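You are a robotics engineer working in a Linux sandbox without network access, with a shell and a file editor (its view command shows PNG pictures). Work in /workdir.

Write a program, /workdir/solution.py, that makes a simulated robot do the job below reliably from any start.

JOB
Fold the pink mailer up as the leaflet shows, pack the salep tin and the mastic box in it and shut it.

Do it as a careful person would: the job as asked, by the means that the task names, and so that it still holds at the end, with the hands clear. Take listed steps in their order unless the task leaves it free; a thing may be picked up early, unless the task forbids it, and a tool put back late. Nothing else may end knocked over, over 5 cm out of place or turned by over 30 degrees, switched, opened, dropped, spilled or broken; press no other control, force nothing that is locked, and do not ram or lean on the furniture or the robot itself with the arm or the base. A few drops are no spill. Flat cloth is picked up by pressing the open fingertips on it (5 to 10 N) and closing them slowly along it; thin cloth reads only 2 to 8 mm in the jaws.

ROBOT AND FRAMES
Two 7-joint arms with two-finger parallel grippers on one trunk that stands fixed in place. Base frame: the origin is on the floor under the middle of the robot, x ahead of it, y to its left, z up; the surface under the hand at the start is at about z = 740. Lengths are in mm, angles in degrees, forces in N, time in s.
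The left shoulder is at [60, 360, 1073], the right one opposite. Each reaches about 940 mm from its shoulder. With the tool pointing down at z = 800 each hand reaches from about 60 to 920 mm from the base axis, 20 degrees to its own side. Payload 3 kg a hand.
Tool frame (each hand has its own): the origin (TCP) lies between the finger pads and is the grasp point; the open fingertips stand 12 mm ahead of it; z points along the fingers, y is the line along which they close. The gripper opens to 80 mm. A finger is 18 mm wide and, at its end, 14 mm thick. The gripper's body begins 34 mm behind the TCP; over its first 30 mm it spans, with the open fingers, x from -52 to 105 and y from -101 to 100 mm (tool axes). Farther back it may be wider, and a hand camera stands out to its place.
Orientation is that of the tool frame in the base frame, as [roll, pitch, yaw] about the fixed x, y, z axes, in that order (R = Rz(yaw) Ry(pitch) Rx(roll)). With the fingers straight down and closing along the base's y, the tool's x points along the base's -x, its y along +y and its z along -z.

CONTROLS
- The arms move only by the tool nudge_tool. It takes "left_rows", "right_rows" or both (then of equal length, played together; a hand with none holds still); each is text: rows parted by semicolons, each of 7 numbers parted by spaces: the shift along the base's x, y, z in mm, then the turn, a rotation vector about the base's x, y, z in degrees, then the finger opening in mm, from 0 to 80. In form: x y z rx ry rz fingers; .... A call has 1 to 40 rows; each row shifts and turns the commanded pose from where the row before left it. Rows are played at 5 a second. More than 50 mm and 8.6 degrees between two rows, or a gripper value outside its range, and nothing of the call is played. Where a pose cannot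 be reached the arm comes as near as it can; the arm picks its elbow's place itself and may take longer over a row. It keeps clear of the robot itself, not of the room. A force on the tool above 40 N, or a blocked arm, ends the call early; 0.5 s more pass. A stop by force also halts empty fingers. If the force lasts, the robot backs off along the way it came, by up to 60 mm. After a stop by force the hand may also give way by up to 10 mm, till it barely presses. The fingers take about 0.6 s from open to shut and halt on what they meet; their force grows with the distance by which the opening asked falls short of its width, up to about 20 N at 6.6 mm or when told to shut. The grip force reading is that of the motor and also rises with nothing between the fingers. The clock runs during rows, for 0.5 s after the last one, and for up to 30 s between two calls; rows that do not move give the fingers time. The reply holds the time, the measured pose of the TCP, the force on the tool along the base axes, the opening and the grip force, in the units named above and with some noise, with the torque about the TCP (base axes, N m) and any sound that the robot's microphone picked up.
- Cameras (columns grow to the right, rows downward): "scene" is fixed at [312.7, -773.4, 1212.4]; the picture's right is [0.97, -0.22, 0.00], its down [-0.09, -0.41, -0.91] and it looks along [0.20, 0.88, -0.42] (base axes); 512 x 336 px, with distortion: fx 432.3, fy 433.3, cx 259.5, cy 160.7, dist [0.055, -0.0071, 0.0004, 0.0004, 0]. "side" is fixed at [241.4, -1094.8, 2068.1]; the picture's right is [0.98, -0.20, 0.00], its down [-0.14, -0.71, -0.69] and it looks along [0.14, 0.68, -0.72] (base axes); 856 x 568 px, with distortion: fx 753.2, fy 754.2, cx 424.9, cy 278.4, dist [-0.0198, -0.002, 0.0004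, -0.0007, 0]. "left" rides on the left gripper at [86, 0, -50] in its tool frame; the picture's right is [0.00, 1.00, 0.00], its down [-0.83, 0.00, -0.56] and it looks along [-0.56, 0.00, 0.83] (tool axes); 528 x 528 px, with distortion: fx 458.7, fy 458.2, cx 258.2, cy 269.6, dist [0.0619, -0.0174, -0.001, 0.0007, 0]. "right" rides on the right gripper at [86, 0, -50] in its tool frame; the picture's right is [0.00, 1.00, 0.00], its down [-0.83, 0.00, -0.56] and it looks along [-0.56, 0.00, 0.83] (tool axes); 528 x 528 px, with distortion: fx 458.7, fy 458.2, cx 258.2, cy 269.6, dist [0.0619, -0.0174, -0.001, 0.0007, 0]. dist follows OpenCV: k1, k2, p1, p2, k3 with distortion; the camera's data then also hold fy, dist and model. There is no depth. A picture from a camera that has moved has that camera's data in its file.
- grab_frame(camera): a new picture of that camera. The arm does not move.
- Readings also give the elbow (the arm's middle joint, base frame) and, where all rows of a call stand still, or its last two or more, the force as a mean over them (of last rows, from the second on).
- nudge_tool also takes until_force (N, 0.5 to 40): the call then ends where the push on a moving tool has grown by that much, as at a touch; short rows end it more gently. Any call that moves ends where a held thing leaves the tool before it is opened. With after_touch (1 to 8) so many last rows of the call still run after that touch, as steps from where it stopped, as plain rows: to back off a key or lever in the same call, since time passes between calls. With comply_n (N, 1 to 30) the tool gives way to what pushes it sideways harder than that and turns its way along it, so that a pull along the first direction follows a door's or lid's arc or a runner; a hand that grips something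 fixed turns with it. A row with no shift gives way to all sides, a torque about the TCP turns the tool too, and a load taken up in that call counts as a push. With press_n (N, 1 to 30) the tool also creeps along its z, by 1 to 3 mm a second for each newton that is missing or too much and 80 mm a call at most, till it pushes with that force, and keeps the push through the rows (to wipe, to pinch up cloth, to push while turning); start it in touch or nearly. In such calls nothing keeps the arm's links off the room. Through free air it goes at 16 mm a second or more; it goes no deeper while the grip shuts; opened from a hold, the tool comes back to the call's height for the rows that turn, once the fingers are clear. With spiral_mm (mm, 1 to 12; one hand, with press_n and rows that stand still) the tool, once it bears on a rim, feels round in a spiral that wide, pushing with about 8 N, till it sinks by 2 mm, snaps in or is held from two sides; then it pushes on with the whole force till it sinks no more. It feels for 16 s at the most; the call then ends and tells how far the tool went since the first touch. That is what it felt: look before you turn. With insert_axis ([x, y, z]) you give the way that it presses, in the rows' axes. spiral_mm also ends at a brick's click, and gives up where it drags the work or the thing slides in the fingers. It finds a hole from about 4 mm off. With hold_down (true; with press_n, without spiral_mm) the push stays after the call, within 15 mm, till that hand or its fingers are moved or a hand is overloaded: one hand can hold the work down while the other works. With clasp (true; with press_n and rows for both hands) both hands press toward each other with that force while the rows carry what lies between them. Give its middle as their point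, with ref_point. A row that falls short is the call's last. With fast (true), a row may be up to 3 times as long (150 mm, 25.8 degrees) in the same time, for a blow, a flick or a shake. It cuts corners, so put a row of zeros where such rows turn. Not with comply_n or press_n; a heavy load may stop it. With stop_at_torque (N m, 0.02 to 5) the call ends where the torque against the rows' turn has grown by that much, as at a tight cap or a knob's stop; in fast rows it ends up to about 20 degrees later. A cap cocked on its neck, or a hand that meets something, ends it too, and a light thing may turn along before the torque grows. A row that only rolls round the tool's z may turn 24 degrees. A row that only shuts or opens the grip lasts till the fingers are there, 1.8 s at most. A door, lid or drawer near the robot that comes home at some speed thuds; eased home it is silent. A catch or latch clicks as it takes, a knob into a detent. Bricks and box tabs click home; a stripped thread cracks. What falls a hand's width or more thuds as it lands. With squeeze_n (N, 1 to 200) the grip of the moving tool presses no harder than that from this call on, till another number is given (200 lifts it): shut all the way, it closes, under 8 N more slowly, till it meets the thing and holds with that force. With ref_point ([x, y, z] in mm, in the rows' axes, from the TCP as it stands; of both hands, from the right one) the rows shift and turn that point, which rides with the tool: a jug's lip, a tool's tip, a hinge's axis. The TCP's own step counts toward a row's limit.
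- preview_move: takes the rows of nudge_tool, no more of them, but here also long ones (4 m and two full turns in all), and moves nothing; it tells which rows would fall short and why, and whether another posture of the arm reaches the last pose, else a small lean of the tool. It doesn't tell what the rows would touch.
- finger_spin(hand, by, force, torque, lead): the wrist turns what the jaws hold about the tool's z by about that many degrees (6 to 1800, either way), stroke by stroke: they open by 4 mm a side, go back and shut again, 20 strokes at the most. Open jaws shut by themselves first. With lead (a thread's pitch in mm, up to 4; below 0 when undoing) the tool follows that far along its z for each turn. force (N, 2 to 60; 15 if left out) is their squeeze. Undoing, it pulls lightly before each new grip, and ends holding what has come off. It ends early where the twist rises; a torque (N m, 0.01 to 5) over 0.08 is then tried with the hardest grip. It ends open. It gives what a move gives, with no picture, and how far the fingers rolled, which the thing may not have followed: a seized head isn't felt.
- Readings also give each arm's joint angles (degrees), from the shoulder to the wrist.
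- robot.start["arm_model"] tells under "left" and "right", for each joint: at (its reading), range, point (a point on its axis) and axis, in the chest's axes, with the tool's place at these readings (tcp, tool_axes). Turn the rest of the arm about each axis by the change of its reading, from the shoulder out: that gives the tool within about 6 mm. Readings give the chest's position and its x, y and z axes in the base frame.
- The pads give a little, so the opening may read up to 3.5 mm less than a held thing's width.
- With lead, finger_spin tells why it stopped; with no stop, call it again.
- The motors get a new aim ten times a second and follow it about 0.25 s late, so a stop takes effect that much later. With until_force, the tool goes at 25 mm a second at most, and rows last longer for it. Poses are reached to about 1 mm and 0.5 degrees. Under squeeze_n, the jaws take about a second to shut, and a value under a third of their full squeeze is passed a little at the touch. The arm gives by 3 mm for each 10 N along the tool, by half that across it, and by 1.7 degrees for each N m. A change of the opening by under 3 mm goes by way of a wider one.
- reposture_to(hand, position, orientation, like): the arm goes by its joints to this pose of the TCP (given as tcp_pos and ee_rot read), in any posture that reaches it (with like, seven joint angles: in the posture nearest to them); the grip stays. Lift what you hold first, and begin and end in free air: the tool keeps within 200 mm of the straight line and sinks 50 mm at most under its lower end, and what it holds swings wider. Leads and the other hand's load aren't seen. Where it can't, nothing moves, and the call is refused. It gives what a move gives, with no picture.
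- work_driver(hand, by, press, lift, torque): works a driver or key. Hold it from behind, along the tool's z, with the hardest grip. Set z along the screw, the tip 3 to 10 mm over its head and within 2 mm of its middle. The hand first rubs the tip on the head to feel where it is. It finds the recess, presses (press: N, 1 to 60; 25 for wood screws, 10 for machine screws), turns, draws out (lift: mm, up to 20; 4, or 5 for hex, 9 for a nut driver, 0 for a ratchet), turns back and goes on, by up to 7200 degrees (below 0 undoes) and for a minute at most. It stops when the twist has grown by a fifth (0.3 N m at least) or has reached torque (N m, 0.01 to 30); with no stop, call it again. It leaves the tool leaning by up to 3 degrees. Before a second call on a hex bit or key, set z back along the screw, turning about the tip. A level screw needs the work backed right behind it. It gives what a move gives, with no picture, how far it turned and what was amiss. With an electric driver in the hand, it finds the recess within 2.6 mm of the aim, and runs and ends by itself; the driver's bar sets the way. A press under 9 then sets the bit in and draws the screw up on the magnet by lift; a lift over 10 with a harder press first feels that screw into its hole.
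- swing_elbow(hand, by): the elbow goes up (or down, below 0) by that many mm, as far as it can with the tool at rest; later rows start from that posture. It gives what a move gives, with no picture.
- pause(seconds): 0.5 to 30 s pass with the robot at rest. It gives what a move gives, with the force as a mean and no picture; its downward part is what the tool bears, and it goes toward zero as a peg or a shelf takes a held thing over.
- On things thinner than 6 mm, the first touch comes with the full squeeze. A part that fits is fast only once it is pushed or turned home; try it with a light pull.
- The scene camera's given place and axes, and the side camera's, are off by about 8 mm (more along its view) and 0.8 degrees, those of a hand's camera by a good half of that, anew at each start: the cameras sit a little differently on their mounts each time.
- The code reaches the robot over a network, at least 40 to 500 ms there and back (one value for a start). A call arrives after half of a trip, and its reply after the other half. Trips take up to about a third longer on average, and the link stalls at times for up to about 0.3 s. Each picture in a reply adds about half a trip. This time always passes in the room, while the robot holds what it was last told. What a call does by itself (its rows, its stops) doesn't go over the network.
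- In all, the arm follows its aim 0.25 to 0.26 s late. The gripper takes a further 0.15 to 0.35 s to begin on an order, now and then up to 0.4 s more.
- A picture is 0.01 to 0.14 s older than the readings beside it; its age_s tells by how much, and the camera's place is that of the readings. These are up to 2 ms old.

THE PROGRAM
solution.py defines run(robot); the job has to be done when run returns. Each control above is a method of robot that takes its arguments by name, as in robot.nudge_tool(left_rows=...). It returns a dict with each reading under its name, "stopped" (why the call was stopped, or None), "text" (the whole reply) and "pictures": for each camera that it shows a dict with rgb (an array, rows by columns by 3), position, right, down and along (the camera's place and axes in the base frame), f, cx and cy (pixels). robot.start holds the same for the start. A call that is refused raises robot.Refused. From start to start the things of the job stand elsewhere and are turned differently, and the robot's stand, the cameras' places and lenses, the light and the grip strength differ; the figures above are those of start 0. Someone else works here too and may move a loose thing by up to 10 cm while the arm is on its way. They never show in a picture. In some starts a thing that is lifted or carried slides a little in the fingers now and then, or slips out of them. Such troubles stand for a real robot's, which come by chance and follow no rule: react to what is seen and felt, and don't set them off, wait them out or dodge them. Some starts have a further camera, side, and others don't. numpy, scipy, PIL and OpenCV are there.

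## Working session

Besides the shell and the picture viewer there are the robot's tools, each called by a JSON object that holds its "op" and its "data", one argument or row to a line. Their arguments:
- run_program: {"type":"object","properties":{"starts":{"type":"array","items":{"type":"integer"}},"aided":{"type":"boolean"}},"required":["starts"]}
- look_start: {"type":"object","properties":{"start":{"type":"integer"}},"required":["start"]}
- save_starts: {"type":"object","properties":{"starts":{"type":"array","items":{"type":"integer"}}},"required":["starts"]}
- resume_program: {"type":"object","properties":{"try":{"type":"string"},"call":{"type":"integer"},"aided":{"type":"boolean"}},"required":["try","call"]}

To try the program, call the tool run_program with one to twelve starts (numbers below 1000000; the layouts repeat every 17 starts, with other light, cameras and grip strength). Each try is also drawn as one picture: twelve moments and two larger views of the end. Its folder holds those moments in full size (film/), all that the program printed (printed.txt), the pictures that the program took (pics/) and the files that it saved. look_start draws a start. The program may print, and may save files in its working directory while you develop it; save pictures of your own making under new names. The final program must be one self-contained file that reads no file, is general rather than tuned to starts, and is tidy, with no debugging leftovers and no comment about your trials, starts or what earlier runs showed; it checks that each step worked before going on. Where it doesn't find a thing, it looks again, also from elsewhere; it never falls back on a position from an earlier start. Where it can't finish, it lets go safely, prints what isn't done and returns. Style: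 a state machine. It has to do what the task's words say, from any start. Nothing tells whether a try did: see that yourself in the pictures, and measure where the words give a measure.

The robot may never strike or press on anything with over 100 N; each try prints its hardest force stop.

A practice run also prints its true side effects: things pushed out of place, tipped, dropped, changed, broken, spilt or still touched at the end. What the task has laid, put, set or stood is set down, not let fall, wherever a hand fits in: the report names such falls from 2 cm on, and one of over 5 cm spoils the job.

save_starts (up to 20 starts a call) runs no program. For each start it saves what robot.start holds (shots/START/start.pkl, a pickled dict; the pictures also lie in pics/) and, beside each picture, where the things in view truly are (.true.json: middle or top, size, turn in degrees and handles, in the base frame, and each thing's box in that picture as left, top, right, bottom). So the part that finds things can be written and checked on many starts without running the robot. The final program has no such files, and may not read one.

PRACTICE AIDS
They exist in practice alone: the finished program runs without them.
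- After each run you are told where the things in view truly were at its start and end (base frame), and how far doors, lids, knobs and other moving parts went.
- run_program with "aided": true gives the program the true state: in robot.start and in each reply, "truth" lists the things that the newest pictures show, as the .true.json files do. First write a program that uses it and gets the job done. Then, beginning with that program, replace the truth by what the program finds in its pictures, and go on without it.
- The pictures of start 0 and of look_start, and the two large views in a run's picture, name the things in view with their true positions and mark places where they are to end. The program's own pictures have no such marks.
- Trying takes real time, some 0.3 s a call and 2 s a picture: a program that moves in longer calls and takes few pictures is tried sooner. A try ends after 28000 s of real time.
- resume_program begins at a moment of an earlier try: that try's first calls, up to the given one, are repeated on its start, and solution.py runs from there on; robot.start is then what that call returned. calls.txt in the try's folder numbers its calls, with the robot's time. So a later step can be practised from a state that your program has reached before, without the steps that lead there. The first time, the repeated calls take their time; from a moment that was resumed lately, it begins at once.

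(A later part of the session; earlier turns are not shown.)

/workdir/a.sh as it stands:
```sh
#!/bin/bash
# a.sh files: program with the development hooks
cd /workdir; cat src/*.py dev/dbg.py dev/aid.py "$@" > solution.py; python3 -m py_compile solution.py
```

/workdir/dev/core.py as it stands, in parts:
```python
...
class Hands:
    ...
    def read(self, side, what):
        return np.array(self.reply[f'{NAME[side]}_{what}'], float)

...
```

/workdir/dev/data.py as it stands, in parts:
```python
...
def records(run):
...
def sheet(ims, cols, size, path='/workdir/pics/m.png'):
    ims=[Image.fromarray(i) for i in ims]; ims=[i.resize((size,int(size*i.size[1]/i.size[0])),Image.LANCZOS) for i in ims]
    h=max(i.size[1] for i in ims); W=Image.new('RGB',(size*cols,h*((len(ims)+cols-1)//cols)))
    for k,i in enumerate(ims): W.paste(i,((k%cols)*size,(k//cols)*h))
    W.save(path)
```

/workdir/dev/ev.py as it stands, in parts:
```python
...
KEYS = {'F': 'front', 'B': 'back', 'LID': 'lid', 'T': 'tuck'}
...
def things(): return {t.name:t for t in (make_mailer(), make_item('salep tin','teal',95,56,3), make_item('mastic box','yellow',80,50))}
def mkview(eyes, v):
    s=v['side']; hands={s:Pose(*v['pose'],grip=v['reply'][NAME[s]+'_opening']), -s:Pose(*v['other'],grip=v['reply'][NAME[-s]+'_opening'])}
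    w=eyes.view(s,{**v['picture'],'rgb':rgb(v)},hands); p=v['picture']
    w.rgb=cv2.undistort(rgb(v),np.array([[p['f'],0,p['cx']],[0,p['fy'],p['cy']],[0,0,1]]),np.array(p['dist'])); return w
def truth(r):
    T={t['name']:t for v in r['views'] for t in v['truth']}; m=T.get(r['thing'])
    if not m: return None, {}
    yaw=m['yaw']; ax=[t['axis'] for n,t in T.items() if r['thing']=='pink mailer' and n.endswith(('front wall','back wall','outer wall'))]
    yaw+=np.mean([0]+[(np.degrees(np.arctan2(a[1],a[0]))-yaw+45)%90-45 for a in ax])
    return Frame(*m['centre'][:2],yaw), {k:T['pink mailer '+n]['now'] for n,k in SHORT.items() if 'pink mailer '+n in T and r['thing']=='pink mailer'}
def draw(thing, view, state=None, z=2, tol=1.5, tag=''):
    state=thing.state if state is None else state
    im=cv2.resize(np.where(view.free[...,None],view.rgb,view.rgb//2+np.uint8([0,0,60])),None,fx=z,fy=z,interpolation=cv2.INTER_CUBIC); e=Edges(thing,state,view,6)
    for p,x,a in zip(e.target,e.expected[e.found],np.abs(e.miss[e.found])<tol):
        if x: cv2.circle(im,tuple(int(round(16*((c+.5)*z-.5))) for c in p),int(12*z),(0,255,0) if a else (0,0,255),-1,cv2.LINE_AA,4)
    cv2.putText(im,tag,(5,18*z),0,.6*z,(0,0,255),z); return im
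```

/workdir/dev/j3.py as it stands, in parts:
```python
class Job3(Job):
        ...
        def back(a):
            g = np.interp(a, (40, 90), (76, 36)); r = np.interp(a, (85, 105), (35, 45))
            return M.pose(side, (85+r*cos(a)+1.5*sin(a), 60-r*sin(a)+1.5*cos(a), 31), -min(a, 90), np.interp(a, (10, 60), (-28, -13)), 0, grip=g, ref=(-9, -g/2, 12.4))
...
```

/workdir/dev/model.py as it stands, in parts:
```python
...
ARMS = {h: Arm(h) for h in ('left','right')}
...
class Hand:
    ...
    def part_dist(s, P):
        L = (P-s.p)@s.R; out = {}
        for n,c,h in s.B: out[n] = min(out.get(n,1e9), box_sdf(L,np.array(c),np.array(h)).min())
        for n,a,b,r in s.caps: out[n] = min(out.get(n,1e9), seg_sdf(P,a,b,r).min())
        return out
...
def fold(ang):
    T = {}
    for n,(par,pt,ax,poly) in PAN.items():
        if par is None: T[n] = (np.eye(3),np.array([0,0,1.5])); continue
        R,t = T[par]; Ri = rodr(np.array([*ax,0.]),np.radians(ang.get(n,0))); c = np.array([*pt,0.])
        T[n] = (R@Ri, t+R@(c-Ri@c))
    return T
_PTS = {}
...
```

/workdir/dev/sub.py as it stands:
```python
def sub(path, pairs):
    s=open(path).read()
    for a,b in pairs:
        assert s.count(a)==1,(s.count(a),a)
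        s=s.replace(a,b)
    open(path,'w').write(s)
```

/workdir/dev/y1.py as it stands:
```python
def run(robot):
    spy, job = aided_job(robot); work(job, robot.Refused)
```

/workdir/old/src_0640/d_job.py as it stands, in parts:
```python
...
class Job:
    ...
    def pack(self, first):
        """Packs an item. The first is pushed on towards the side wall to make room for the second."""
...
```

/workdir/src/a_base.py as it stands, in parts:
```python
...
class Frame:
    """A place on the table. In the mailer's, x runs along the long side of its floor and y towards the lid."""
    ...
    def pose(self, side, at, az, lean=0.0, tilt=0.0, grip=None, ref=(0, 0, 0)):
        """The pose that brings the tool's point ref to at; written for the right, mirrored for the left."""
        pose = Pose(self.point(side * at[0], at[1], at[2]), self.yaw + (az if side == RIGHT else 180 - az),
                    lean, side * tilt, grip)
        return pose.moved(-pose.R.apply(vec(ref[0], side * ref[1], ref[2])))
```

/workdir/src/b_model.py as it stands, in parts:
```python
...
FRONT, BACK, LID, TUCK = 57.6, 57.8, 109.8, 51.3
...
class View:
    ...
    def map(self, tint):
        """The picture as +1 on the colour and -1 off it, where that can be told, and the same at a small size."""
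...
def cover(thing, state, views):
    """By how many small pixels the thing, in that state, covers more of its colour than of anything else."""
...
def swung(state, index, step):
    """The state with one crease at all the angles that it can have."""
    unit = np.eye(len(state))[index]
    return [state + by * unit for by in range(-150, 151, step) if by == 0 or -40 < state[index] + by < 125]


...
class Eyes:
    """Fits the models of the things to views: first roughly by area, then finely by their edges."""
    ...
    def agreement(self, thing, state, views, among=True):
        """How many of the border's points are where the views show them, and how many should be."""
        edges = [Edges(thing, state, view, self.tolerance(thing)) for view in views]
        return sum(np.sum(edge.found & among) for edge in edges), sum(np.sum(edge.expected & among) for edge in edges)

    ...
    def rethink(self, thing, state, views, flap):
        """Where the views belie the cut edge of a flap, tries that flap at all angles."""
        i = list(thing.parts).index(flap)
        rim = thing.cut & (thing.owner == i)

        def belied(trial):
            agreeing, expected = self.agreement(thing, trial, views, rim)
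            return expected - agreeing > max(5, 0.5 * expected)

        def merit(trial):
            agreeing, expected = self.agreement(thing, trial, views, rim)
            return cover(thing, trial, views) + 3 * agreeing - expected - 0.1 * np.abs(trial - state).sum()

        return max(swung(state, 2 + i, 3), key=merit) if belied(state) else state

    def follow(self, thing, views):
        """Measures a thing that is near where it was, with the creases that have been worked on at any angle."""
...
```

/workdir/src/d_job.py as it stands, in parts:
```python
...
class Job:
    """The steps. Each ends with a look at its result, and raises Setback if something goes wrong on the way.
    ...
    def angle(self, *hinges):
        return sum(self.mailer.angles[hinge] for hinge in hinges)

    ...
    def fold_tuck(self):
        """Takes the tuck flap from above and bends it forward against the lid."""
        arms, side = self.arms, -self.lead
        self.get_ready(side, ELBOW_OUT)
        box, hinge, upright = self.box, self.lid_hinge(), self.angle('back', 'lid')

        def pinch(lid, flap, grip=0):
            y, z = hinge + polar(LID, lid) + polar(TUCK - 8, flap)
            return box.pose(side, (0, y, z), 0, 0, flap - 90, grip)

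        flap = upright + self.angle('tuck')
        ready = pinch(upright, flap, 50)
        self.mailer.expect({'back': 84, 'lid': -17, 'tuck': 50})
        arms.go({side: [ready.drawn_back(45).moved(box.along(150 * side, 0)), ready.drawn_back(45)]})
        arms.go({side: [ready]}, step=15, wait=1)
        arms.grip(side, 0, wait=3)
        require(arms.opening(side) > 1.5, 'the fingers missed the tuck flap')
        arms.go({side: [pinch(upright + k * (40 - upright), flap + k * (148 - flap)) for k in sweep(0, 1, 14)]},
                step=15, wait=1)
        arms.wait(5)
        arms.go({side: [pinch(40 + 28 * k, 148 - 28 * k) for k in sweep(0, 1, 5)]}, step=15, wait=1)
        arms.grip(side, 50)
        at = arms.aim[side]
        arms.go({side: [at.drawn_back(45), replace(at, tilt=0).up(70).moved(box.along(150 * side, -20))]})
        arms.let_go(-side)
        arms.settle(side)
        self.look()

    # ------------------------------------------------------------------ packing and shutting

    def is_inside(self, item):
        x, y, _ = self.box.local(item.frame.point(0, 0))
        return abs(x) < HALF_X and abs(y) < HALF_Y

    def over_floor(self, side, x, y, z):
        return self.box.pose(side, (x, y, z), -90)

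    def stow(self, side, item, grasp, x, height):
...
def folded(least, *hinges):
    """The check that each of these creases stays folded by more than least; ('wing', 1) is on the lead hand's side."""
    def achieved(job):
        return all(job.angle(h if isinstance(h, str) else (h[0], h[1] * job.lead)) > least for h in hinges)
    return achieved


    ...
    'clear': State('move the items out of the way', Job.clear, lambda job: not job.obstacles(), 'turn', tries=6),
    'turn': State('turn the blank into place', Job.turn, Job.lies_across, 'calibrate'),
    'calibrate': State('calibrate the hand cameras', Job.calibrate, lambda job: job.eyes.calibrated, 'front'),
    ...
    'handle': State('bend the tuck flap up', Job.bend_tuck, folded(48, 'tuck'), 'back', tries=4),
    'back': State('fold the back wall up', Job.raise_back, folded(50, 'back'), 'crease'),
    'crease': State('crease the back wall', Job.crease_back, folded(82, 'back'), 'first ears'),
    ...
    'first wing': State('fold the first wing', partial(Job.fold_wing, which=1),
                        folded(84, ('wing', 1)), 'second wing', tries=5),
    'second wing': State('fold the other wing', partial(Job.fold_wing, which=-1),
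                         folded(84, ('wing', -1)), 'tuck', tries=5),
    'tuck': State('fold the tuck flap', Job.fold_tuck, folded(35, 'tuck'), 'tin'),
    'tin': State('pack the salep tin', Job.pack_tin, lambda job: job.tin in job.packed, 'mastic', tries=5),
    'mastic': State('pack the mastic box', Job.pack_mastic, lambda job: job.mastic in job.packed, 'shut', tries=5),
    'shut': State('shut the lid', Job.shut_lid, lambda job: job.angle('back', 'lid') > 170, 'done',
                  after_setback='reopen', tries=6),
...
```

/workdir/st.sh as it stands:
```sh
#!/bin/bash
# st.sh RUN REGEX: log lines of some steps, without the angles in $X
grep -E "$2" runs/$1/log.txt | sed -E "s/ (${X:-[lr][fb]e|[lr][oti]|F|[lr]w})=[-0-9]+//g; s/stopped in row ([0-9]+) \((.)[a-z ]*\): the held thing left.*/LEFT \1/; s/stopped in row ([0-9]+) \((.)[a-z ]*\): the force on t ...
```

```bash
cd /workdir && X='[lr][fb]e|l[oti]|F|T|B|LID|[lr]w' W=190 ./st.sh 065_start244 "raise_strip|roll_in|latch|pry|SETBACK|EYES (fold_side|get_ready)" | awk '/SETBACK the walls/{print; exit} {print}' | tail -22; cat dev/ev.py | head -70; grep -h "^EYES fold_tuck" -B3 runs/06[025]_*/log.txt | grep -oE "B=[0-9]+ LID=[-0-9]+ T=[0-9]+" | sort | uniq -c
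```

```text
#283 latch L[-84.9 -4.4 32.5] f[-1.7 -1.5 7.7] g9.2 | | m 493 -61 y-90 
#284 latch L[-84.8 -4.3 31.3] f[-0.5 -1.9 11.5] g9.3 | | m 493 -61 y-90 heard: click, click
#285 latch L[-84.7 -4.3 31.3] f[-0.8 -3.7 16.3] g9.3 | | m 493 -61 y-90 
#286 latch L[-84.9 -5.2 30.8] f[0.9 -3.2 21.6] g9.7 | | m 494 -61 742 y-90 
#287 latch L[-85.2 -5.1 30.9] f[0.5 0.4 0.0] g69.7 | | m 494 -61 y-90 
#288 latch L[-82.6 -7.8 110.5] f[0.2 -0.2 -0.1] g69.7 | | m 494 -61 y-90 
EYES fold_side follow pink m True 602/664 0.5s d 1.1 -0.3 -0.5 |lt 90/84 li 90/96
EYES get_ready follow pink m True 299/309 0.3s d 0.2 -0.4 -0.3 |lt 90/84 li 90/96
#307 raise_strip R[224.5 1.0 36.7] f[-0.7 1.6 -0.6] g0.0 | | m 494 -61 y-90 
#309 pry R[221.7 -3.0 12.4] f[2.2 -0.4 2.9] g0.0 | | m 494 -62 y-90 
#311 raise_strip R[192.8 -1.2 87.5] f[-0.4 -1.2 -0.4] g0.0 | ro=1 | m 494 -62 y-90 
#312 raise_strip R[232.1 -2.1 16.2] f[-0.9 -0.1 0.1] g0.0 | ro=1 | m 494 -62 y-90 
#313 raise_strip R[152.9 -1.8 103.0] f[0.7 0.3 0.3] g0.0 | ro=2 rt=6 ri=4 | m 494 -60 y-90 
#314 raise_strip R[122.4 -2.2 108.5] f[-0.3 0.1 0.5] g39.7 | ro=2 rt=6 | m 494 -61 y-90 
#315 roll_in R[91.8 -2.8 76.2] f[-0.1 0.4 -0.1] g65.9 | ro=2 rt=6 | m 494 -61 y-90 
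#316 roll_in R[73.7 -4.1 57.0] f[-0.4 0.3 -0.2] g56.2 | ro=2 rt=6 | m 494 -61 y-90 
#318 roll_in R[73.9 -4.9 41.3] f[0.4 0.1 -1.7] g41.8 | ro=2 rt=6 ri=4 | m 494 -62 y-90 
#319 roll_in R[77.5 -5.0 33.7] f[0.2 -0.3 0.2] g27.9 | ro=2 rt=6 ri=4 | m 495 -62 y-90 
#320 latch R[78.1 -2.8 33.9] f[-0.7 0.1 -0.2] g27.9 | ro=2 rt=6 ri=4 | m 495 -61 y-90 
#321 latch R[85.0 -4.6 33.4] f[0.4 -0.8 3.1] g6.7 | ro=2 rt=6 ri=4 | m 496 -60 742 y-90 
#322 latch R[86.7 -4.2 34.6] f[0.6 0.1 -1.0] g2.8 | ro=2 rt=6 ri=4 | m 494 -58 745 y-89 
SETBACK the walls are not between the fingers
"""Offline checks of the vision on recorded looks."""
import sys, time; sys.path.insert(0,'/workdir/dev')
from data import *
exec(open('/workdir/src/a_base.py').read()+open('/workdir/src/b_model.py').read())
SHORT = {'front wall':'F','back wall':'B','lid':'LID','tuck flap':'T','left front ear':'lfe','right front ear':'rfe','left back ear':'lbe','right back ear':'rbe',
 'left outer wall':'lo','left wall top':'lt','left inner wall':'li','right outer wall':'ro','right wall top':'rt','right inner wall':'ri','left lid wing':'lw','right lid wing':'rw'}
KEYS = {'F': 'front', 'B': 'back', 'LID': 'lid', 'T': 'tuck'}
for _k, _s in (('l', LEFT), ('r', RIGHT)):
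    KEYS.update({_k+'fe': ('front ear', _s), _k+'be': ('back ear', _s), _k+'o': ('outer', _s), _k+'t': ('top', _s), _k+'i': ('inner', _s), _k+'w': ('wing', _s)})
def things(): return {t.name:t for t in (make_mailer(), make_item('salep tin','teal',95,56,3), make_item('mastic box','yellow',80,50))}
def mkview(eyes, v):
    s=v['side']; hands={s:Pose(*v['pose'],grip=v['reply'][NAME[s]+'_opening']), -s:Pose(*v['other'],grip=v['reply'][NAME[-s]+'_opening'])}
    w=eyes.view(s,{**v['picture'],'rgb':rgb(v)},hands); p=v['picture']
    w.rgb=cv2.undistort(rgb(v),np.array([[p['f'],0,p['cx']],[0,p['fy'],p['cy']],[0,0,1]]),np.array(p['dist'])); return w
def truth(r):
    T={t['name']:t for v in r['views'] for t in v['truth']}; m=T.get(r['thing'])
    if not m: return None, {}
    yaw=m['yaw']; ax=[t['axis'] for n,t in T.items() if r['thing']=='pink mailer' and n.endswith(('front wall','back wall','outer wall'))]
    yaw+=np.mean([0]+[(np.degrees(np.arctan2(a[1],a[0]))-yaw+45)%90-45 for a in ax])
    return Frame(*m['centre'][:2],yaw), {k:T['pink mailer '+n]['now'] for n,k in SHORT.items() if 'pink mailer '+n in T and r['thing']=='pink mailer'}
def draw(thing, view, state=None, z=2, tol=1.5, tag=''):
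    state=thing.state if state is None else state
    im=cv2.resize(np.where(view.free[...,None],view.rgb,view.rgb//2+np.uint8([0,0,60])),None,fx=z,fy=z,interpolation=cv2.INTER_CUBIC); e=Edges(thing,state,view,6)
    for p,x,a in zip(e.target,e.expected[e.found],np.abs(e.miss[e.found])<tol):
        if x: cv2.circle(im,tuple(int(round(16*((c+.5)*z-.5))) for c in p),int(12*z),(0,255,0) if a else (0,0,255),-1,cv2.LINE_AA,4)
    cv2.putText(im,tag,(5,18*z),0,.6*z,(0,0,255),z); return im
```

```bash
cd /workdir && cat dev/data.py; cat dev/v8.py | head -50; grep -h -E "^#[0-9]+ fold_tuck" runs/06[025]_*/log.txt | grep "g5[0-9]\|g49" | grep -oE "B=[0-9]+ LID=-[0-9]{2} T=[0-9]+" | sort | uniq -c | tr '\n' ';'; grep -h "^EYES" runs/0{57,58,60,62,65}_*/log.txt | grep -oE "[lr]w [0-9]+/[0-9]+" | awk -F'[ /]' '{d=$2-$3; h[d]++} END{for(k in h) print k, h[k]}' | sort -n | tr '\n' ';'
```

```text
import pickle, numpy as np, glob, os
from PIL import Image
def records(run):
    out=[]
    with open(f'/workdir/runs/{run}/looks.pkl','rb') as f:
        while True:
            try: out.append(pickle.load(f))
            except EOFError: break
    files=sorted((f for f in glob.glob(f'/workdir/runs/{run}/pics/*.png') if not os.path.basename(f).startswith('000_')), key=lambda f:int(os.path.basename(f).split('_')[0]))
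    calls=sorted({v['call'] for r in out for v in r['views']})
    if len(files)!=len(calls): print('count differs',run,len(files),len(calls))
    m=dict(zip(calls,files))
    for r in out:
        for v in r['views']:
            v['file']=m.get(v['call'])
            assert v['file'] is None or ('left' if v['side']<0 else 'right') in v['file']
    return out
def rgb(v): return np.array(Image.open(v['file']).convert('RGB'))
def sheet(ims, cols, size, path='/workdir/pics/m.png'):
    ims=[Image.fromarray(i) for i in ims]; ims=[i.resize((size,int(size*i.size[1]/i.size[0])),Image.LANCZOS) for i in ims]
    h=max(i.size[1] for i in ims); W=Image.new('RGB',(size*cols,h*((len(ims)+cols-1)//cols)))
    for k,i in enumerate(ims): W.paste(i,((k%cols)*size,(k//cols)*h))
    W.save(path)
exec(open('/workdir/dev/ev.py').read())
R=records(sys.argv[1]); eyes=Eyes(); T=things(); ims=[]
for i,r in enumerate(R):
    if r['step']=='seek' and r['calibrated'] and r['thing']!='pink mailer':
        eyes.offsets=r['offsets']; eyes.calibrated=True; th=T[r['thing']]
        V=[mkview(eyes,v) for v in r['views']]; S=[None]; acc=Eyes.accept
        def accept(thing,state,views,least): S[0]=state; return acc(eyes,thing,state,views,least)
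        eyes.accept=accept
        ok=eyes.find(th,V); print(i,ok,S[0],truth(r)[0],[eyes.agreement(th,S[0],[v]) for v in V])
        for v in V:
            im=v.rgb.copy(); m=(v.map(th.tint)[0]>0).astype(np.uint8); cv2.drawContours(im,cv2.findContours(m,0,1)[0],-1,(255,0,0),1); ims.append(im)
sheet(ims[:6],3,528)
      2 B=84 LID=-17 T=51;      7 B=84 LID=-17 T=52;      4 B=84 LID=-17 T=53;     13 B=84 LID=-18 T=52;      4 B=84 LID=-18 T=53;      2 B=84 LID=-18 T=67;      3 B=84 LID=-20 T=18;      1 B=84 LID=-22 T=18;      4 B=85 LID=-14 T=26;      2 B=86 LID=-18 T=53;-23 2;-10 4;-7 1;-6 3;-5 9;-4 9;-3 20;-2 3;2 12;3 53;4 12;5 7;6 2;9 1;20 2;63 7;
```

```bash
cd /workdir && grep -E "^EYES" runs/0{57,58,60,62,65}_*/log.txt | awk '{for(i=1;i<=NF;i++) if($i ~ /[lr]w$/){split($(i+1),a,"/"); if(a[1]-a[2]>8||a[2]-a[1]>6) print $1,$2,$6,$7,$i,$(i+1)}}' | sed 's/runs.//; s/.log.txt.EYES//'; cat > dev/v9.py <<'EOF'
exec(open('/workdir/dev/ev.py').read())
R=records(sys.argv[1]); eyes=Eyes(); T=things(); ims=[]
for i,r in enumerate(R):
    if r['step']=='fold_wing':
        eyes.offsets=r['offsets']; eyes.calibrated=True; th=T[r['thing']]; th.frame=Frame(*r['frame']); th.angles=dict(r['angles']); th.loose=r['loose']; th.hints=r['hints']
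        V=[mkview(eyes,v) for v in r['views']]
        ok=eyes.follow(th,V); F,A=truth(r); print(i,ok,{k:(round(th.angles[KEYS[k]]),A.get(k)) for k in ('B','LID','T','lw','rw')})
        for v in V: ims.append(draw(th,v))
sheet(ims[:2],2,800)
EOF
python3 dev/v9.py 065_start244
```

```text
057_start0 fold_wing True 251/289 lw 86/23
057_start0 fold_tuck True 582/727 lw 86/23
057_start0 stow True 305/343 lw 86/23
057_start0 leave True 573/703 lw 86/23
057_start0 stow True 270/355 lw 86/23
057_start0 leave True 578/703 lw 86/23
057_start0 get_ready True 281/305 lw 86/23
057_start0 recover True 545/631 lw 86/-3
057_start0 get_ready True 263/308 lw 86/-3
057_start0 reopen_lid True 258/294 lw 86/-3
057_start0 recover True 519/717 lw 86/-4
057_start0 recover True 519/717 rw 91/82
057_start0 get_ready True 272/369 lw 86/-4
057_start0 recover True 544/657 lw 86/-4
057_start0 get_ready True 338/369 lw 86/-4
057_start0 shut_lid True 581/662 lw 86/-27
058_start22 recover True 612/663 rw 67/90
058_start22 get_ready True 246/285 rw 67/90
060_start117 recover True 566/613 lw 112/92
060_start117 get_ready True 244/259 lw 112/92
065_start244 fold_wing True 577/618 rw 82/92
065_start244 recover True 580/624 rw 82/92
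065_start244 fold_wing True 572/610 rw 82/92
065_start244 recover True 576/616 rw 82/92
065_start252 fold_wing True 587/639 rw 84/91
27 True {'B': (85, None), 'LID': (-1, -0.1), 'T': (1, 0.5), 'lw': (0, 0.2), 'rw': (82, 91.5)}
30 True {'B': (85, None), 'LID': (-1, -0.3), 'T': (1, 0.5), 'lw': (0, 0.2), 'rw': (82, 91.5)}
33 True {'B': (85, None), 'LID': (-1, -0.0), 'T': (2, 0.5), 'lw': (0, 0.1), 'rw': (95, 93.5)}
35 True {'B': (85, None), 'LID': (-1, -0.3), 'T': (2, 0.5), 'lw': (90, 91.1), 'rw': (95, 93.4)}
```

View /workdir/pics/m.png

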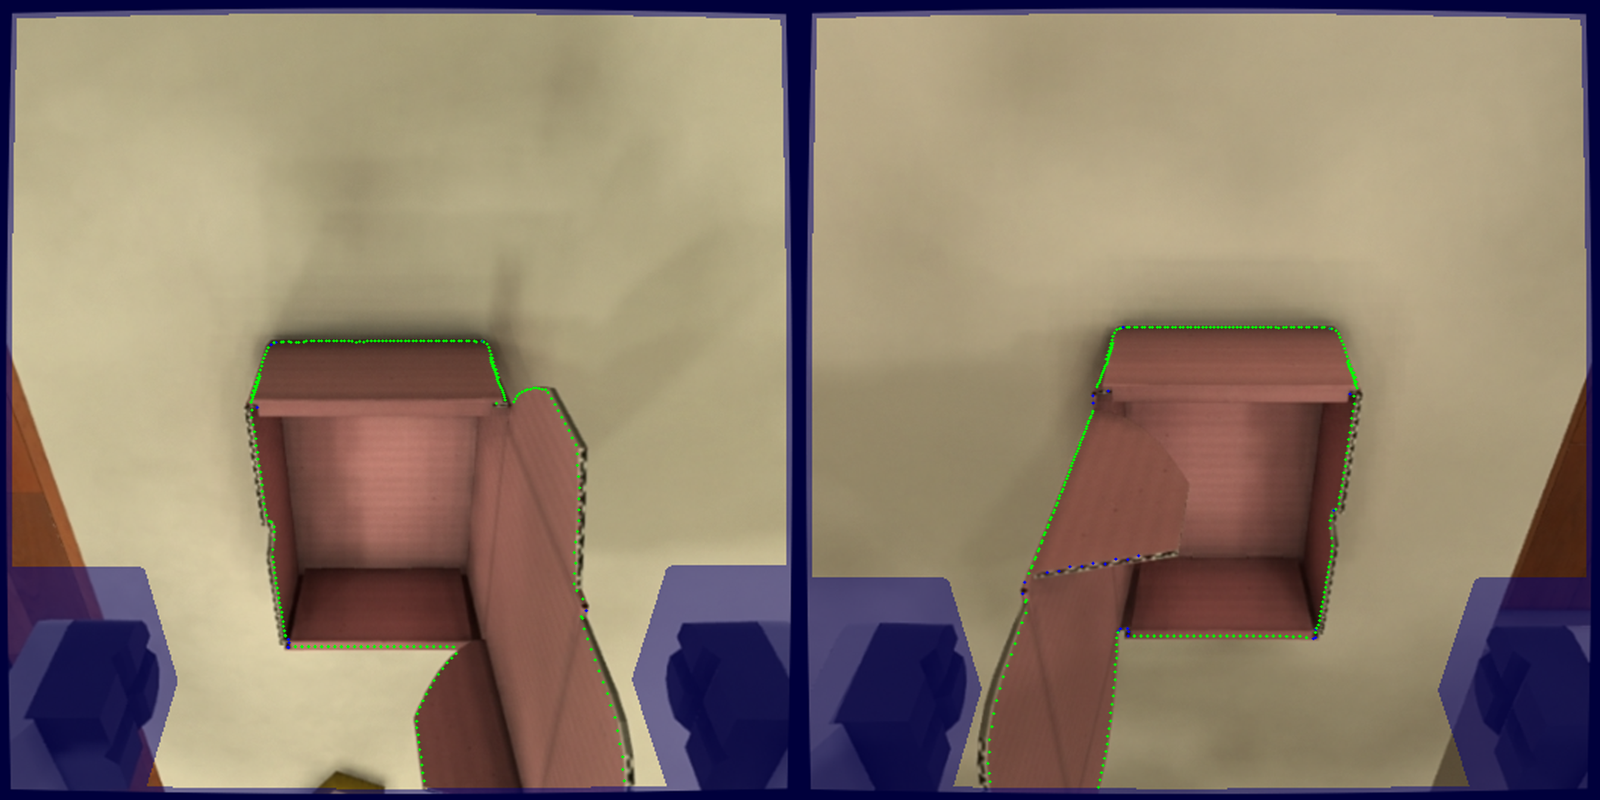

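```bash
cd /workdir && nproc; cat > dev/v10.py <<'EOF'
exec(open('/workdir/dev/ev.py').read())
class Eyes2(Eyes):
    def rethink(self, thing, state, views, flap):
        i = list(thing.parts).index(flap)
        rim = thing.cut & (thing.owner == i)
        def belies(view):
            agreeing, expected = self.agreement(thing, state, [view], rim)
            return expected - agreeing > max(5, 0.5 * expected)
        def merit(trial):
            agreeing, expected = self.agreement(thing, trial, views, rim)
            return cover(thing, trial, views) + 3 * agreeing - expected - 0.1 * np.abs(trial - state).sum()
        return max(swung(state, 2 + i, 3), key=merit) if any(map(belies, views)) else state
T=things()
for run in sys.argv[1:]:
  for i,r in enumerate(records(run)):
    if r['thing']=='pink mailer' and r['kind']=='follow' and r['calibrated'] and len(r['views'])==2:
        out=[]; F,A=truth(r)
        for eyes in (Eyes(),Eyes2()):
            eyes.offsets=r['offsets']; eyes.calibrated=True; th=T[r['thing']]; th.frame=Frame(*r['frame']); th.angles=dict(r['angles']); th.loose=r['loose']; th.hints=r['hints']
            V=[mkview(eyes,v) for v in r['views']]; t0=time.process_time(); ok=eyes.follow(th,V)
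            out.append({k:round(th.angles[KEYS[k]]-a) for k,a in A.items() if k[-1] not in 'ti' and abs(th.angles[KEYS[k]]-a)>3.5})
        if out[0] or out[1]: print(run,i,r['step'],*out,'%.1fs'%(time.process_time()-t0),flush=True)
EOF
export OMP_NUM_THREADS=1 OPENBLAS_NUM_THREADS=1; time (ls runs | grep -E "^06[05]_" | xargs -P2 -n2 python3 dev/v10.py)
```

```text
2
060_start108 23 fold_wing {'rw': -4} {} 1.4s
060_start108 25 fold_wing {'lw': -5, 'rw': -5} {'lw': -5} 2.1s
060_start108 27 fold_tuck {'rw': -4} {} 1.1s
060_start117 32 leave {'lw': -4} {} 1.3s
060_start117 41 recover {'lw': 20} {'lw': 20} 2.4s
060_start117 45 recover {'rw': 4} {'rw': 4} 0.6s
060_start117 47 reopen_lid {'rw': 5} {} 1.8s
060_start117 49 shut_lid {'rw': 4} {'rw': 4} 0.5s
060_start124 27 fold_wing {'lw': -4} {} 2.2s
065_start238 23 fold_wing {'rw': -4} {} 1.6s
065_start239 26 fold_wing {'rw': -6} {} 1.5s
065_start239 28 fold_wing {'rw': -5} {} 1.9s
065_start242 15 recover {} {'rfe': -4} 1.0s
065_start242 29 fold_wing {'rw': -4} {} 1.3s
065_start242 31 fold_tuck {'T': 4} {'T': 4} 0.5s
065_start242 32 recover {'T': 4} {'T': 4} 1.2s
065_start244 14 recover {'T': -14} {'T': -14} 0.6s
065_start244 27 fold_wing {'rw': -9} {'rw': -9} 0.9s
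065_start244 28 recover {'rw': -10} {} 0.8s
065_start244 30 fold_wing {'rw': -10} {'rw': -10} 0.9s
065_start244 31 recover {'rw': -9} {} 0.8s
065_start244 51 leave {} {'rw': -4} 1.2s
065_start252 25 fold_wing {'lw': -5} {} 1.5s
065_start252 27 fold_wing {'lw': -5, 'rw': -7} {} 3.7s
065_start252 28 recover {'lw': -4, 'rw': -5} {} 2.2s
real	3m47.042s
user	6m56.892s
sys	0m4.015s
```

```bash
cd /workdir && cat > t11.py <<'EOF'
import sys; sys.path.insert(0,'dev')
from model import *
from model import _PTS
NS={}; exec(open('src/a_base.py').read()+open('src/c_arms.py').read(),NS)
F=NS['Frame'](520,-60,270); o=np.array([F.x,F.y,740.]); Q=Rot.from_euler('z',F.yaw,degrees=True)
for lid in (-18,-14,-12,-10,-8,-6,-4):
    A=dict(F=87,B=85,LID=lid,T=52,lfe=90,rfe=90,lbe=90,rbe=90,lo=90,lt=90,li=90,ro=90,rt=90,ri=90,lw=91,rw=91)
    pts={k:o+Q.apply(_PTS[k]@R.T+t) for k,(R,t) in fold(A).items()}; best=(99,)
    for z in range(30,96,5):
        P=F.pose(1,(17,3,z),-90); q=ARMS['right'].near(np.radians(NS['ELBOW_UP']),P.p,P.R.as_matrix()); H=Hand('right',P.p,P.R,55,q,True)
        for k in ('lw','rw','T','LID'):
            for part,d in H.part_dist(pts[k]).items(): best=min(best,(round(d-1.5,1),k,part,z))
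    print(85+lid,best)
EOF
python3 t11.py; grep -h "^#[0-9]* stow" runs/06[025]_*/log.txt | grep -oE "B=[0-9]+ LID=[-0-9]+" | sort | uniq -c | tr '\n' ';'
```

```text
67 (np.float64(8.8), 'LID', 'block', 30)
71 (np.float64(7.2), 'lw', 'slab', 30)
73 (np.float64(5.0), 'lw', 'slab', 30)
75 (np.float64(2.8), 'lw', 'slab', 30)
77 (np.float64(0.8), 'lw', 'slab', 30)
79 (np.float64(-1.3), 'lw', 'slab', 30)
81 (np.float64(-5.7), 'T', 'l7', 30)
     16 B=84 LID=-17;     38 B=84 LID=-18;      4 B=86 LID=-18;      1 B=86 LID=2;
```

```bash
cd /workdir && python3 - <<'EOF'
import glob,re,numpy as np
n=0
for f in sorted(glob.glob('runs/0[4-6]*/log.txt')):
    last=None; n+=1
    for l in open(f):
        m=re.search(r'^#(\d+) (\w+):.*\| m (-?\d+) (-?\d+) \d+ y(-?\d+)',l)
        if not m: continue
        p=np.array([int(m[3]),int(m[4])])
        if last is not None and np.linalg.norm(p-last)>22 and m[2] not in('slide','raise_back','draw','slip','swing','turn'): print(f[5:-8],m[1],m[2],last,p,end='; ')
        last=p
print(n)
EOF
echo; grep -c "" /dev/null; for f in runs/0{57,58,60,62,65}_*/log.txt; do echo -n "$(grep -c '^EYES pick' $f)/$(grep -c '^#[0-9]* carry' $f) "; done
```

```text
040_start12 10 drag [ 462 -149] [ 481 -100]; 040_start12 11 drag [ 481 -100] [501 -49]; 040_start12 12 drag [501 -49] [520   0]; 040_start12 13 drag [520   0] [529  26]; 040_start13 10 drag [570 213] [572 150]; 040_start13 11 drag [572 150] [575  88]; 040_start9 10 drag [505 -98] [530 -63]; 041_start9 10 drag [505 -98] [518 -74]; 042_start15 71 back [600  75] [518 -58]; 042_start15 89 ears [518 -59] [527 -37]; 042_start9 10 drag [505 -98] [520 -72]; 042_start9 68 back [532 -57] [492  62]; 047_start15 75 back [600  77] [520 -60]; 047_start9 10 drag [505 -98] [522 -71]; 047_start9 73 back [536 -53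] [490  57]; 048_start15 75 back [599  76] [518 -59]; 048_start15 105 front_ear [510 -55] [512 -24]; 048_start15 106 front_ear [512 -24] [519  10]; 048_start15 108 front_ear [519  10] [520 -36]; 048_start9 10 drag [505 -98] [521 -72]; 048_start9 77 back [535 -56] [491  62]; 049_start15 78 back [599  76] [519 -59]; 049_start9 10 drag [505 -98] [523 -72]; 049_start9 77 back [535 -57] [490  61]; 051_start9 10 drag [505 -98] [521 -72]; 051_start9 11 drag [521 -72] [535 -55]; 052_start15 83 back [599  78] [517 -60]; 052_start9 10 drag [505 -98] [523 -71]; 052_start9 74 back [537 -54] [490  62]; 053_start15 83 back [599  77] [518 -59]; 053_start4 16 drag [564   6] [568 -36]; 053_start4 83 back [568 -49] [489  58]; 053_start9 10 drag [505 -98] [522 -72]; 053_start9 77 back [536 -55] [490  61]; 054_start0 10 drag [422 156] [466 115]; 054_start0 11 drag [466 115] [521  73]; 054_start0 93 back [537  61] [491 -63]; 054_start15 84 back [600  72] [519 -61]; 054_start4 16 drag [564   6] [567 -36]; 054_start4 76 back [566 -47] [490  62]; 056_start13 22 shut_lid [ 605 -167] [ 579 -159]; 057_start12 91 push_over [533  44] [536  21]; 057_start9 418 settle [490  58] [477 340]; 057_start9 424 views_from [478 343] [520 287]; 058_start22 338 fold_wing [474 -69] [452 -70]; 060_start115 471 steer_lid [510 -57] [484 -56]; 065_start240 418 put_back [571 -78] [577 -44]; 065_start240 459 carry [577 -44] [597 -86]; 065_start240 499 carry [598 -86] [ 584 -155]; 71

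0
6/5 6/5 6/5 6/5 11/6 8/5 6/5 4/1 7/5 4/4 9/6 8/6 7/5 6/5 6/5 6/5 6/5 8/6 8/6 8/6 6/5 6/5 7/5 6/5 8/6 8/6 12/10 8/6 6/5 8/6 6/5 10/9 6/6 8/6 8/6 7/5 8/8 8/6 
```

```bash
cd /workdir && python3 - <<'EOF'
import sys; sys.path.insert(0,'dev')
from sub import sub
sub('src/b_model.py', [
('''        """Where the views belie the cut edge of a flap, tries that flap at all angles."""''','''        """Where a view belies the cut edge of a flap, tries that flap at all angles."""'''),
("""        def belied(trial):
            agreeing, expected = self.agreement(thing, trial, views, rim)
""","""        def belies(view):
            agreeing, expected = self.agreement(thing, state, [view], rim)
"""),
("key=merit) if belied(state) else state","key=merit) if any(map(belies, views)) else state"),
])
sub('src/d_job.py', [
('''        """Takes the tuck flap from above and bends it forward against the lid."""''',
 '''        """Takes the tuck flap from above and bends it forward, and the lid back."""'''),
('''    # ------------------------------------------------------------------ packing and shutting
''','''    def tuck_is_set(self):
        """Whether the tuck flap is bent and the lid leaves room for a hand, as long as there is something to pack."""
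        return self.angle('tuck') > 35 and (self.angle('back', 'lid') < 74 or self.mastic in self.packed)

    # ------------------------------------------------------------------ packing and shutting
'''),
("Job.raise_back, folded(50, 'back'), 'crease'),","Job.raise_back, folded(50, 'back'), 'crease', tries=5),"),
("folded(84, ('wing', 1))","folded(82, ('wing', 1))"),
("folded(84, ('wing', -1))","folded(82, ('wing', -1))"),
("Job.fold_tuck, folded(35, 'tuck'), 'tin'),","Job.fold_tuck, Job.tuck_is_set, 'tin', tries=5),"),
("job.tin in job.packed, 'mastic', tries=5),","job.tin in job.packed, 'mastic',\n                 after_setback='tuck', tries=6),"),
("job.mastic in job.packed, 'shut', tries=5),","job.mastic in job.packed, 'shut',\n                    after_setback='tuck', tries=6),"),
("Job.lies_across, 'calibrate'),","Job.lies_across, 'calibrate', tries=5),"),
])
EOF
./a.sh dev/y1.py; awk 'length>120' src/*.py; python3 -c "print([(n, n%17) for n in range(296,310)])"
```

```text
[(296, 7), (297, 8), (298, 9), (299, 10), (300, 11), (301, 12), (302, 13), (303, 14), (304, 15), (305, 16), (306, 0), (307, 1), (308, 2), (309, 3)]
```

{"op": "run_program", "data": {
  "starts": [296,297,298,299,300,301,302,304,305,306,308,311],
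  "aided": true
}}

```text
start 296: the program ran to its end; ended at 979 s after 466 calls; force stops 0; side effects: none; picture: runs/066_start296/film.png
truly, at the start (base frame, mm): pink mailer middle [586.0, 116.0, 741.0], turned -126.0 degrees; salep tin middle [474.0, 419.0, 748.0], turned 127.0 degrees; pink mailer inside top [590.0, 113.0, 743.0], turned -126.0 degrees; mastic box middle [498.0, -180.0, 748.0], turned 18.0 degrees; pink mailer right inner wall middle [480.0, -31.0, 741.0], turned to 0.0 degrees (shut 90.0, open 0.0); pink mailer right wall top middle [498.0, -6.0, 741.0], turned to 0.0 degrees (shut 90.0, open 0.0); pink mailer right outer wall middle [517.0, 20.0, 741.0], turned to -0.0 degrees (shut 90.0, open 0.0); pink mailer right front ear middle [454.0, 76.0, 741.0], turned to -0.0 degrees (shut 90.0, open 0.0); pink mailer left front ear middle [583.0, 254.0, 741.0], turned to -0.0 degrees (shut 90.0, open 0.0); pink mailer right back ear middle [590.0, -23.0, 741.0], turned to 0.0 degrees (shut 90.0, open 0.0); pink mailer left inner wall middle [693.0, 263.0, 741.0], turned to 0.0 degrees (shut 90.0, open 0.0); pink mailer left wall top middle [674.0, 237.0, 741.0], turned to 0.0 degrees (shut 90.0, open 0.0); pink mailer left outer wall middle [655.0, 211.0, 741.0], turned to -0.0 degrees (shut 90.0, open 0.0); pink mailer front wall middle [517.0, 166.0, 741.0], turned to 0.0 degrees (shut 90.0, open 0.0); pink mailer right lid wing middle [667.0, -64.0, 741.0], turned to 0.0 degrees (shut 90.0, open 0.0); pink mailer back wall middle [656.0, 65.0, 741.0], turned to -0.0 degrees (shut 90.0, open 0.0)
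truly, at the end (base frame, mm): pink mailer middle [516.0, -63.0, 741.0], turned -92.0 degrees; pink mailer inside top [520.0, -63.0, 743.0], turned -92.0 degrees; mastic box middle [518.0, -84.0, 751.0], turned -2.0 degrees; pink mailer right wall top middle [513.0, -148.0, 800.0], turned to 87.4 degrees (shut 90.0, open 0.0); pink mailer right outer wall middle [513.0, -151.0, 771.0], turned to 89.5 degrees (shut 90.0, open 0.0); pink mailer right back ear middle [544.0, -149.0, 769.0], turned to 89.5 degrees (shut 90.0, open 0.0); pink mailer right lid wing middle [513.0, -139.0, 776.0], turned to 91.1 degrees (shut 90.0, open 0.0); pink mailer right inner wall middle [513.0, -144.0, 771.0], turned to 91.8 degrees (shut 90.0, open 0.0); pink mailer right front ear middle [479.0, -147.0, 771.0], turned to 89.5 degrees (shut 90.0, open 0.0); pink mailer lid middle [516.0, -63.0, 797.0], turned to 91.1 degrees (shut 90.0, open 0.0); pink mailer back wall middle [572.0, -65.0, 771.0], turned to 91.3 degrees (shut 90.0, open 0.0); pink mailer tuck flap middle [462.0, -61.0, 769.0], turned to 88.4 degrees (shut 90.0, open 0.0); pink mailer front wall middle [457.0, -61.0, 770.0], turned to 85.8 degrees (shut 90.0, open 0.0); pink mailer left wall top middle [519.0, 22.0, 800.0], turned to 83.3 degrees (shut 90.0, open 0.0); pink mailer left outer wall middle [519.0, 26.0, 771.0], turned to 89.5 degrees (shut 90.0, open 0.0); pink mailer left back ear middle [550.0, 21.0, 769.0], turned to 89.5 degrees (shut 90.0, open 0.0)
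truly, parts that move: pink mailer right inner wall turns from 90 (shut) to 0 (open) degrees: 0 at the start, -0.3 to 111.8 on the way, 91.8 at the end; pink mailer right wall top turns from 90 (shut) to 0 (open) degrees: 0 at the start, -0.6 to 98.3 on the way, 87.4 at the end; pink mailer right outer wall turns from 90 (shut) to 0 (open) degrees: -0 at the start, -0.2 to 90.4 on the way, 89.5 at the end; pink mailer right front ear turns from 90 (shut) to 0 (open) degrees: -0 at the start, -27.8 to 144 on the way, 89.5 at the end; pink mailer left front ear turns from 90 (shut) to 0 (open) degrees: -0 at the start, -27.8 to 144 on the way, 89.5 at the end; pink mailer right back ear turns from 90 (shut) to 0 (open) degrees: 0 at the start, -29.2 to 142.3 on the way, 89.5 at the end; pink mailer left inner wall turns from 90 (shut) to 0 (open) degrees: 0 at the start, -1.4 to 113.5 on the way, 95.9 at the end; pink mailer left wall top turns from 90 (shut) to 0 (open) degrees: 0 at the start, -1.6 to 97.7 on the way, 83.3 at the end
The mailer is folded, packed and shut.

start 297: the program ran to its end; ended at 1104 s after 474 calls; force stops 1, the hardest at 40 N; side effects: none; picture: runs/066_start297/film.png
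truly, at the start (base frame, mm): pink mailer middle [636.0, -12.0, 741.0], turned 10.0 degrees; salep tin middle [531.0, 414.0, 748.0], turned -121.0 degrees; pink mailer inside top [635.0, -8.0, 743.0], turned 10.0 degrees; mastic box middle [541.0, -232.0, 748.0], turned -79.0 degrees; pink mailer tuck flap middle [591.0, 234.0, 741.0], turned to -0.0 degrees (shut 90.0, open 0.0); pink mailer lid middle [605.0, 155.0, 741.0], turned to -0.0 degrees (shut 90.0, open 0.0); pink mailer right lid wing middle [702.0, 174.0, 741.0], turned to 0.0 degrees (shut 90.0, open 0.0); pink mailer left lid wing middle [509.0, 138.0, 741.0], turned to 0.0 degrees (shut 90.0, open 0.0); pink mailer back wall middle [621.0, 73.0, 741.0], turned to -0.0 degrees (shut 90.0, open 0.0); pink mailer right back ear middle [729.0, 91.0, 741.0], turned to 0.0 degrees (shut 90.0, open 0.0); pink mailer left front ear middle [543.0, -114.0, 741.0], turned to -0.0 degrees (shut 90.0, open 0.0); pink mailer left back ear middle [513.0, 51.0, 741.0], turned to 0.0 degrees (shut 90.0, open 0.0); pink mailer front wall middle [651.0, -96.0, 741.0], turned to 0.0 degrees (shut 90.0, open 0.0); pink mailer left outer wall middle [520.0, -33.0, 741.0], turned to -0.0 degrees (shut 90.0, open 0.0); pink mailer left wall top middle [489.0, -39.0, 741.0], turned to 0.0 degrees (shut 90.0, open 0.0); pink mailer right outer wall middle [752.0, 10.0, 741.0], turned to -0.0 degrees (shut 90.0, open 0.0)
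truly, at the end (base frame, mm): pink mailer middle [540.0, 62.0, 741.0], turned -88.0 degrees; salep tin middle [545.0, 99.0, 751.0], turned -178.0 degrees; pink mailer inside top [544.0, 62.0, 743.0], turned -88.0 degrees; mastic box middle [543.0, 39.0, 751.0], turned 2.0 degrees; pink mailer left wall top middle [536.0, 147.0, 800.0], turned to 88.5 degrees (shut 90.0, open 0.0); pink mailer left outer wall middle [536.0, 151.0, 771.0], turned to 89.5 degrees (shut 90.0, open 0.0); pink mailer left back ear middle [567.0, 148.0, 769.0], turned to 89.5 degrees (shut 90.0, open 0.0); pink mailer left inner wall middle [537.0, 143.0, 771.0], turned to 90.8 degrees (shut 90.0, open 0.0); pink mailer left lid wing middle [537.0, 138.0, 776.0], turned to 91.7 degrees (shut 90.0, open 0.0); pink mailer left front ear middle [503.0, 146.0, 771.0], turned to 89.5 degrees (shut 90.0, open 0.0); pink mailer lid middle [540.0, 62.0, 797.0], turned to 91.2 degrees (shut 90.0, open 0.0); pink mailer back wall middle [596.0, 64.0, 771.0], turned to 91.2 degrees (shut 90.0, open 0.0); pink mailer tuck flap middle [486.0, 60.0, 769.0], turned to 88.3 degrees (shut 90.0, open 0.0); pink mailer front wall middle [481.0, 60.0, 770.0], turned to 86.1 degrees (shut 90.0, open 0.0); pink mailer right wall top middle [543.0, -23.0, 800.0], turned to 85.3 degrees (shut 90.0, open 0.0); pink mailer right outer wall middle [543.0, -26.0, 771.0], turned to 89.5 degrees (shut 90.0, open 0.0)
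truly, parts that move: pink mailer tuck flap turns from 90 (shut) to 0 (open) degrees: -0 at the start, -24.8 to 118.2 on the way, 88.3 at the end; pink mailer lid turns from 90 (shut) to 0 (open) degrees: -0 at the start, -44.1 to 91.3 on the way, 91.2 at the end; pink mailer right lid wing turns from 90 (shut) to 0 (open) degrees: 0 at the start, 0 to 156.7 on the way, 91.8 at the end; pink mailer left lid wing turns from 90 (shut) to 0 (open) degrees: 0 at the start, 0 to 157.8 on the way, 91.7 at the end; pink mailer back wall turns from 90 (shut) to 0 (open) degrees: -0 at the start, -0 to 148.2 on the way, 91.2 at the end; pink mailer right back ear turns from 90 (shut) to 0 (open) degrees: 0 at the start, -28.1 to 144.5 on the way, 89.5 at the end; pink mailer left front ear turns from 90 (shut) to 0 (open) degrees: -0 at the start, -27.4 to 144.7 on the way, 89.5 at the end; pink mailer left back ear turns from 90 (shut) to 0 (open) degrees: 0 at the start, -28.1 to 142.5 on the way, 89.5 at the end
The mailer is folded, packed and shut.

start 298: the program ran to its end; ended at 1000 s after 479 calls; force stops 0; side effects: none; picture: runs/066_start298/film.png
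truly, at the start (base frame, mm): pink mailer middle [505.0, -98.0, 741.0], turned -55.0 degrees; salep tin middle [404.0, 305.0, 748.0], turned -161.0 degrees; pink mailer inside top [508.0, -96.0, 743.0], turned -55.0 degrees; mastic box middle [367.0, -429.0, 748.0], turned 97.0 degrees; pink mailer tuck flap middle [710.0, 45.0, 741.0], turned to -0.0 degrees (shut 90.0, open 0.0); pink mailer left lid wing middle [588.0, 80.0, 741.0], turned to 0.0 degrees (shut 90.0, open 0.0); pink mailer lid middle [644.0, -1.0, 741.0], turned to -0.0 degrees (shut 90.0, open 0.0); pink mailer right front ear middle [499.0, -236.0, 741.0], turned to -0.0 degrees (shut 90.0, open 0.0); pink mailer right inner wall middle [609.0, -247.0, 741.0], turned to 0.0 degrees (shut 90.0, open 0.0); mailer leaflet middle [940.0, -24.0, 873.0], turned -86.0 degrees; pink mailer right wall top middle [591.0, -221.0, 741.0], turned to 0.0 degrees (shut 90.0, open 0.0); pink mailer left back ear middle [511.0, 40.0, 741.0], turned to 0.0 degrees (shut 90.0, open 0.0); pink mailer right lid wing middle [701.0, -81.0, 741.0], turned to 0.0 degrees (shut 90.0, open 0.0); pink mailer back wall middle [575.0, -49.0, 741.0], turned to -0.0 degrees (shut 90.0, open 0.0); pink mailer right outer wall middle [572.0, -194.0, 741.0], turned to -0.0 degrees (shut 90.0, open 0.0); pink mailer front wall middle [435.0, -147.0, 741.0], turned to 0.0 degrees (shut 90.0, open 0.0)
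truly, at the end (base frame, mm): pink mailer middle [489.0, 59.0, 741.0], turned -87.0 degrees; salep tin middle [494.0, 94.0, 751.0], turned -177.0 degrees; pink mailer inside top [493.0, 60.0, 743.0], turned -87.0 degrees; mastic box middle [499.0, 38.0, 751.0], turned 3.0 degrees; pink mailer left wall top middle [484.0, 144.0, 800.0], turned to 88.7 degrees (shut 90.0, open 0.0); pink mailer left back ear middle [515.0, 146.0, 769.0], turned to 89.5 degrees (shut 90.0, open 0.0); pink mailer left outer wall middle [484.0, 148.0, 771.0], turned to 89.5 degrees (shut 90.0, open 0.0); pink mailer left inner wall middle [484.0, 141.0, 771.0], turned to 90.6 degrees (shut 90.0, open 0.0); pink mailer left lid wing middle [485.0, 135.0, 776.0], turned to 92.5 degrees (shut 90.0, open 0.0); pink mailer left front ear middle [451.0, 143.0, 771.0], turned to 89.5 degrees (shut 90.0, open 0.0); pink mailer lid middle [489.0, 59.0, 797.0], turned to 91.1 degrees (shut 90.0, open 0.0); pink mailer back wall middle [545.0, 62.0, 771.0], turned to 91.3 degrees (shut 90.0, open 0.0); pink mailer right wall top middle [494.0, -26.0, 800.0], turned to 83.1 degrees (shut 90.0, open 0.0); pink mailer tuck flap middle [435.0, 56.0, 769.0], turned to 88.4 degrees (shut 90.0, open 0.0); pink mailer front wall middle [431.0, 56.0, 770.0], turned to 86.3 degrees (shut 90.0, open 0.0); pink mailer right outer wall middle [494.0, -29.0, 771.0], turned to 89.6 degrees (shut 90.0, open 0.0)
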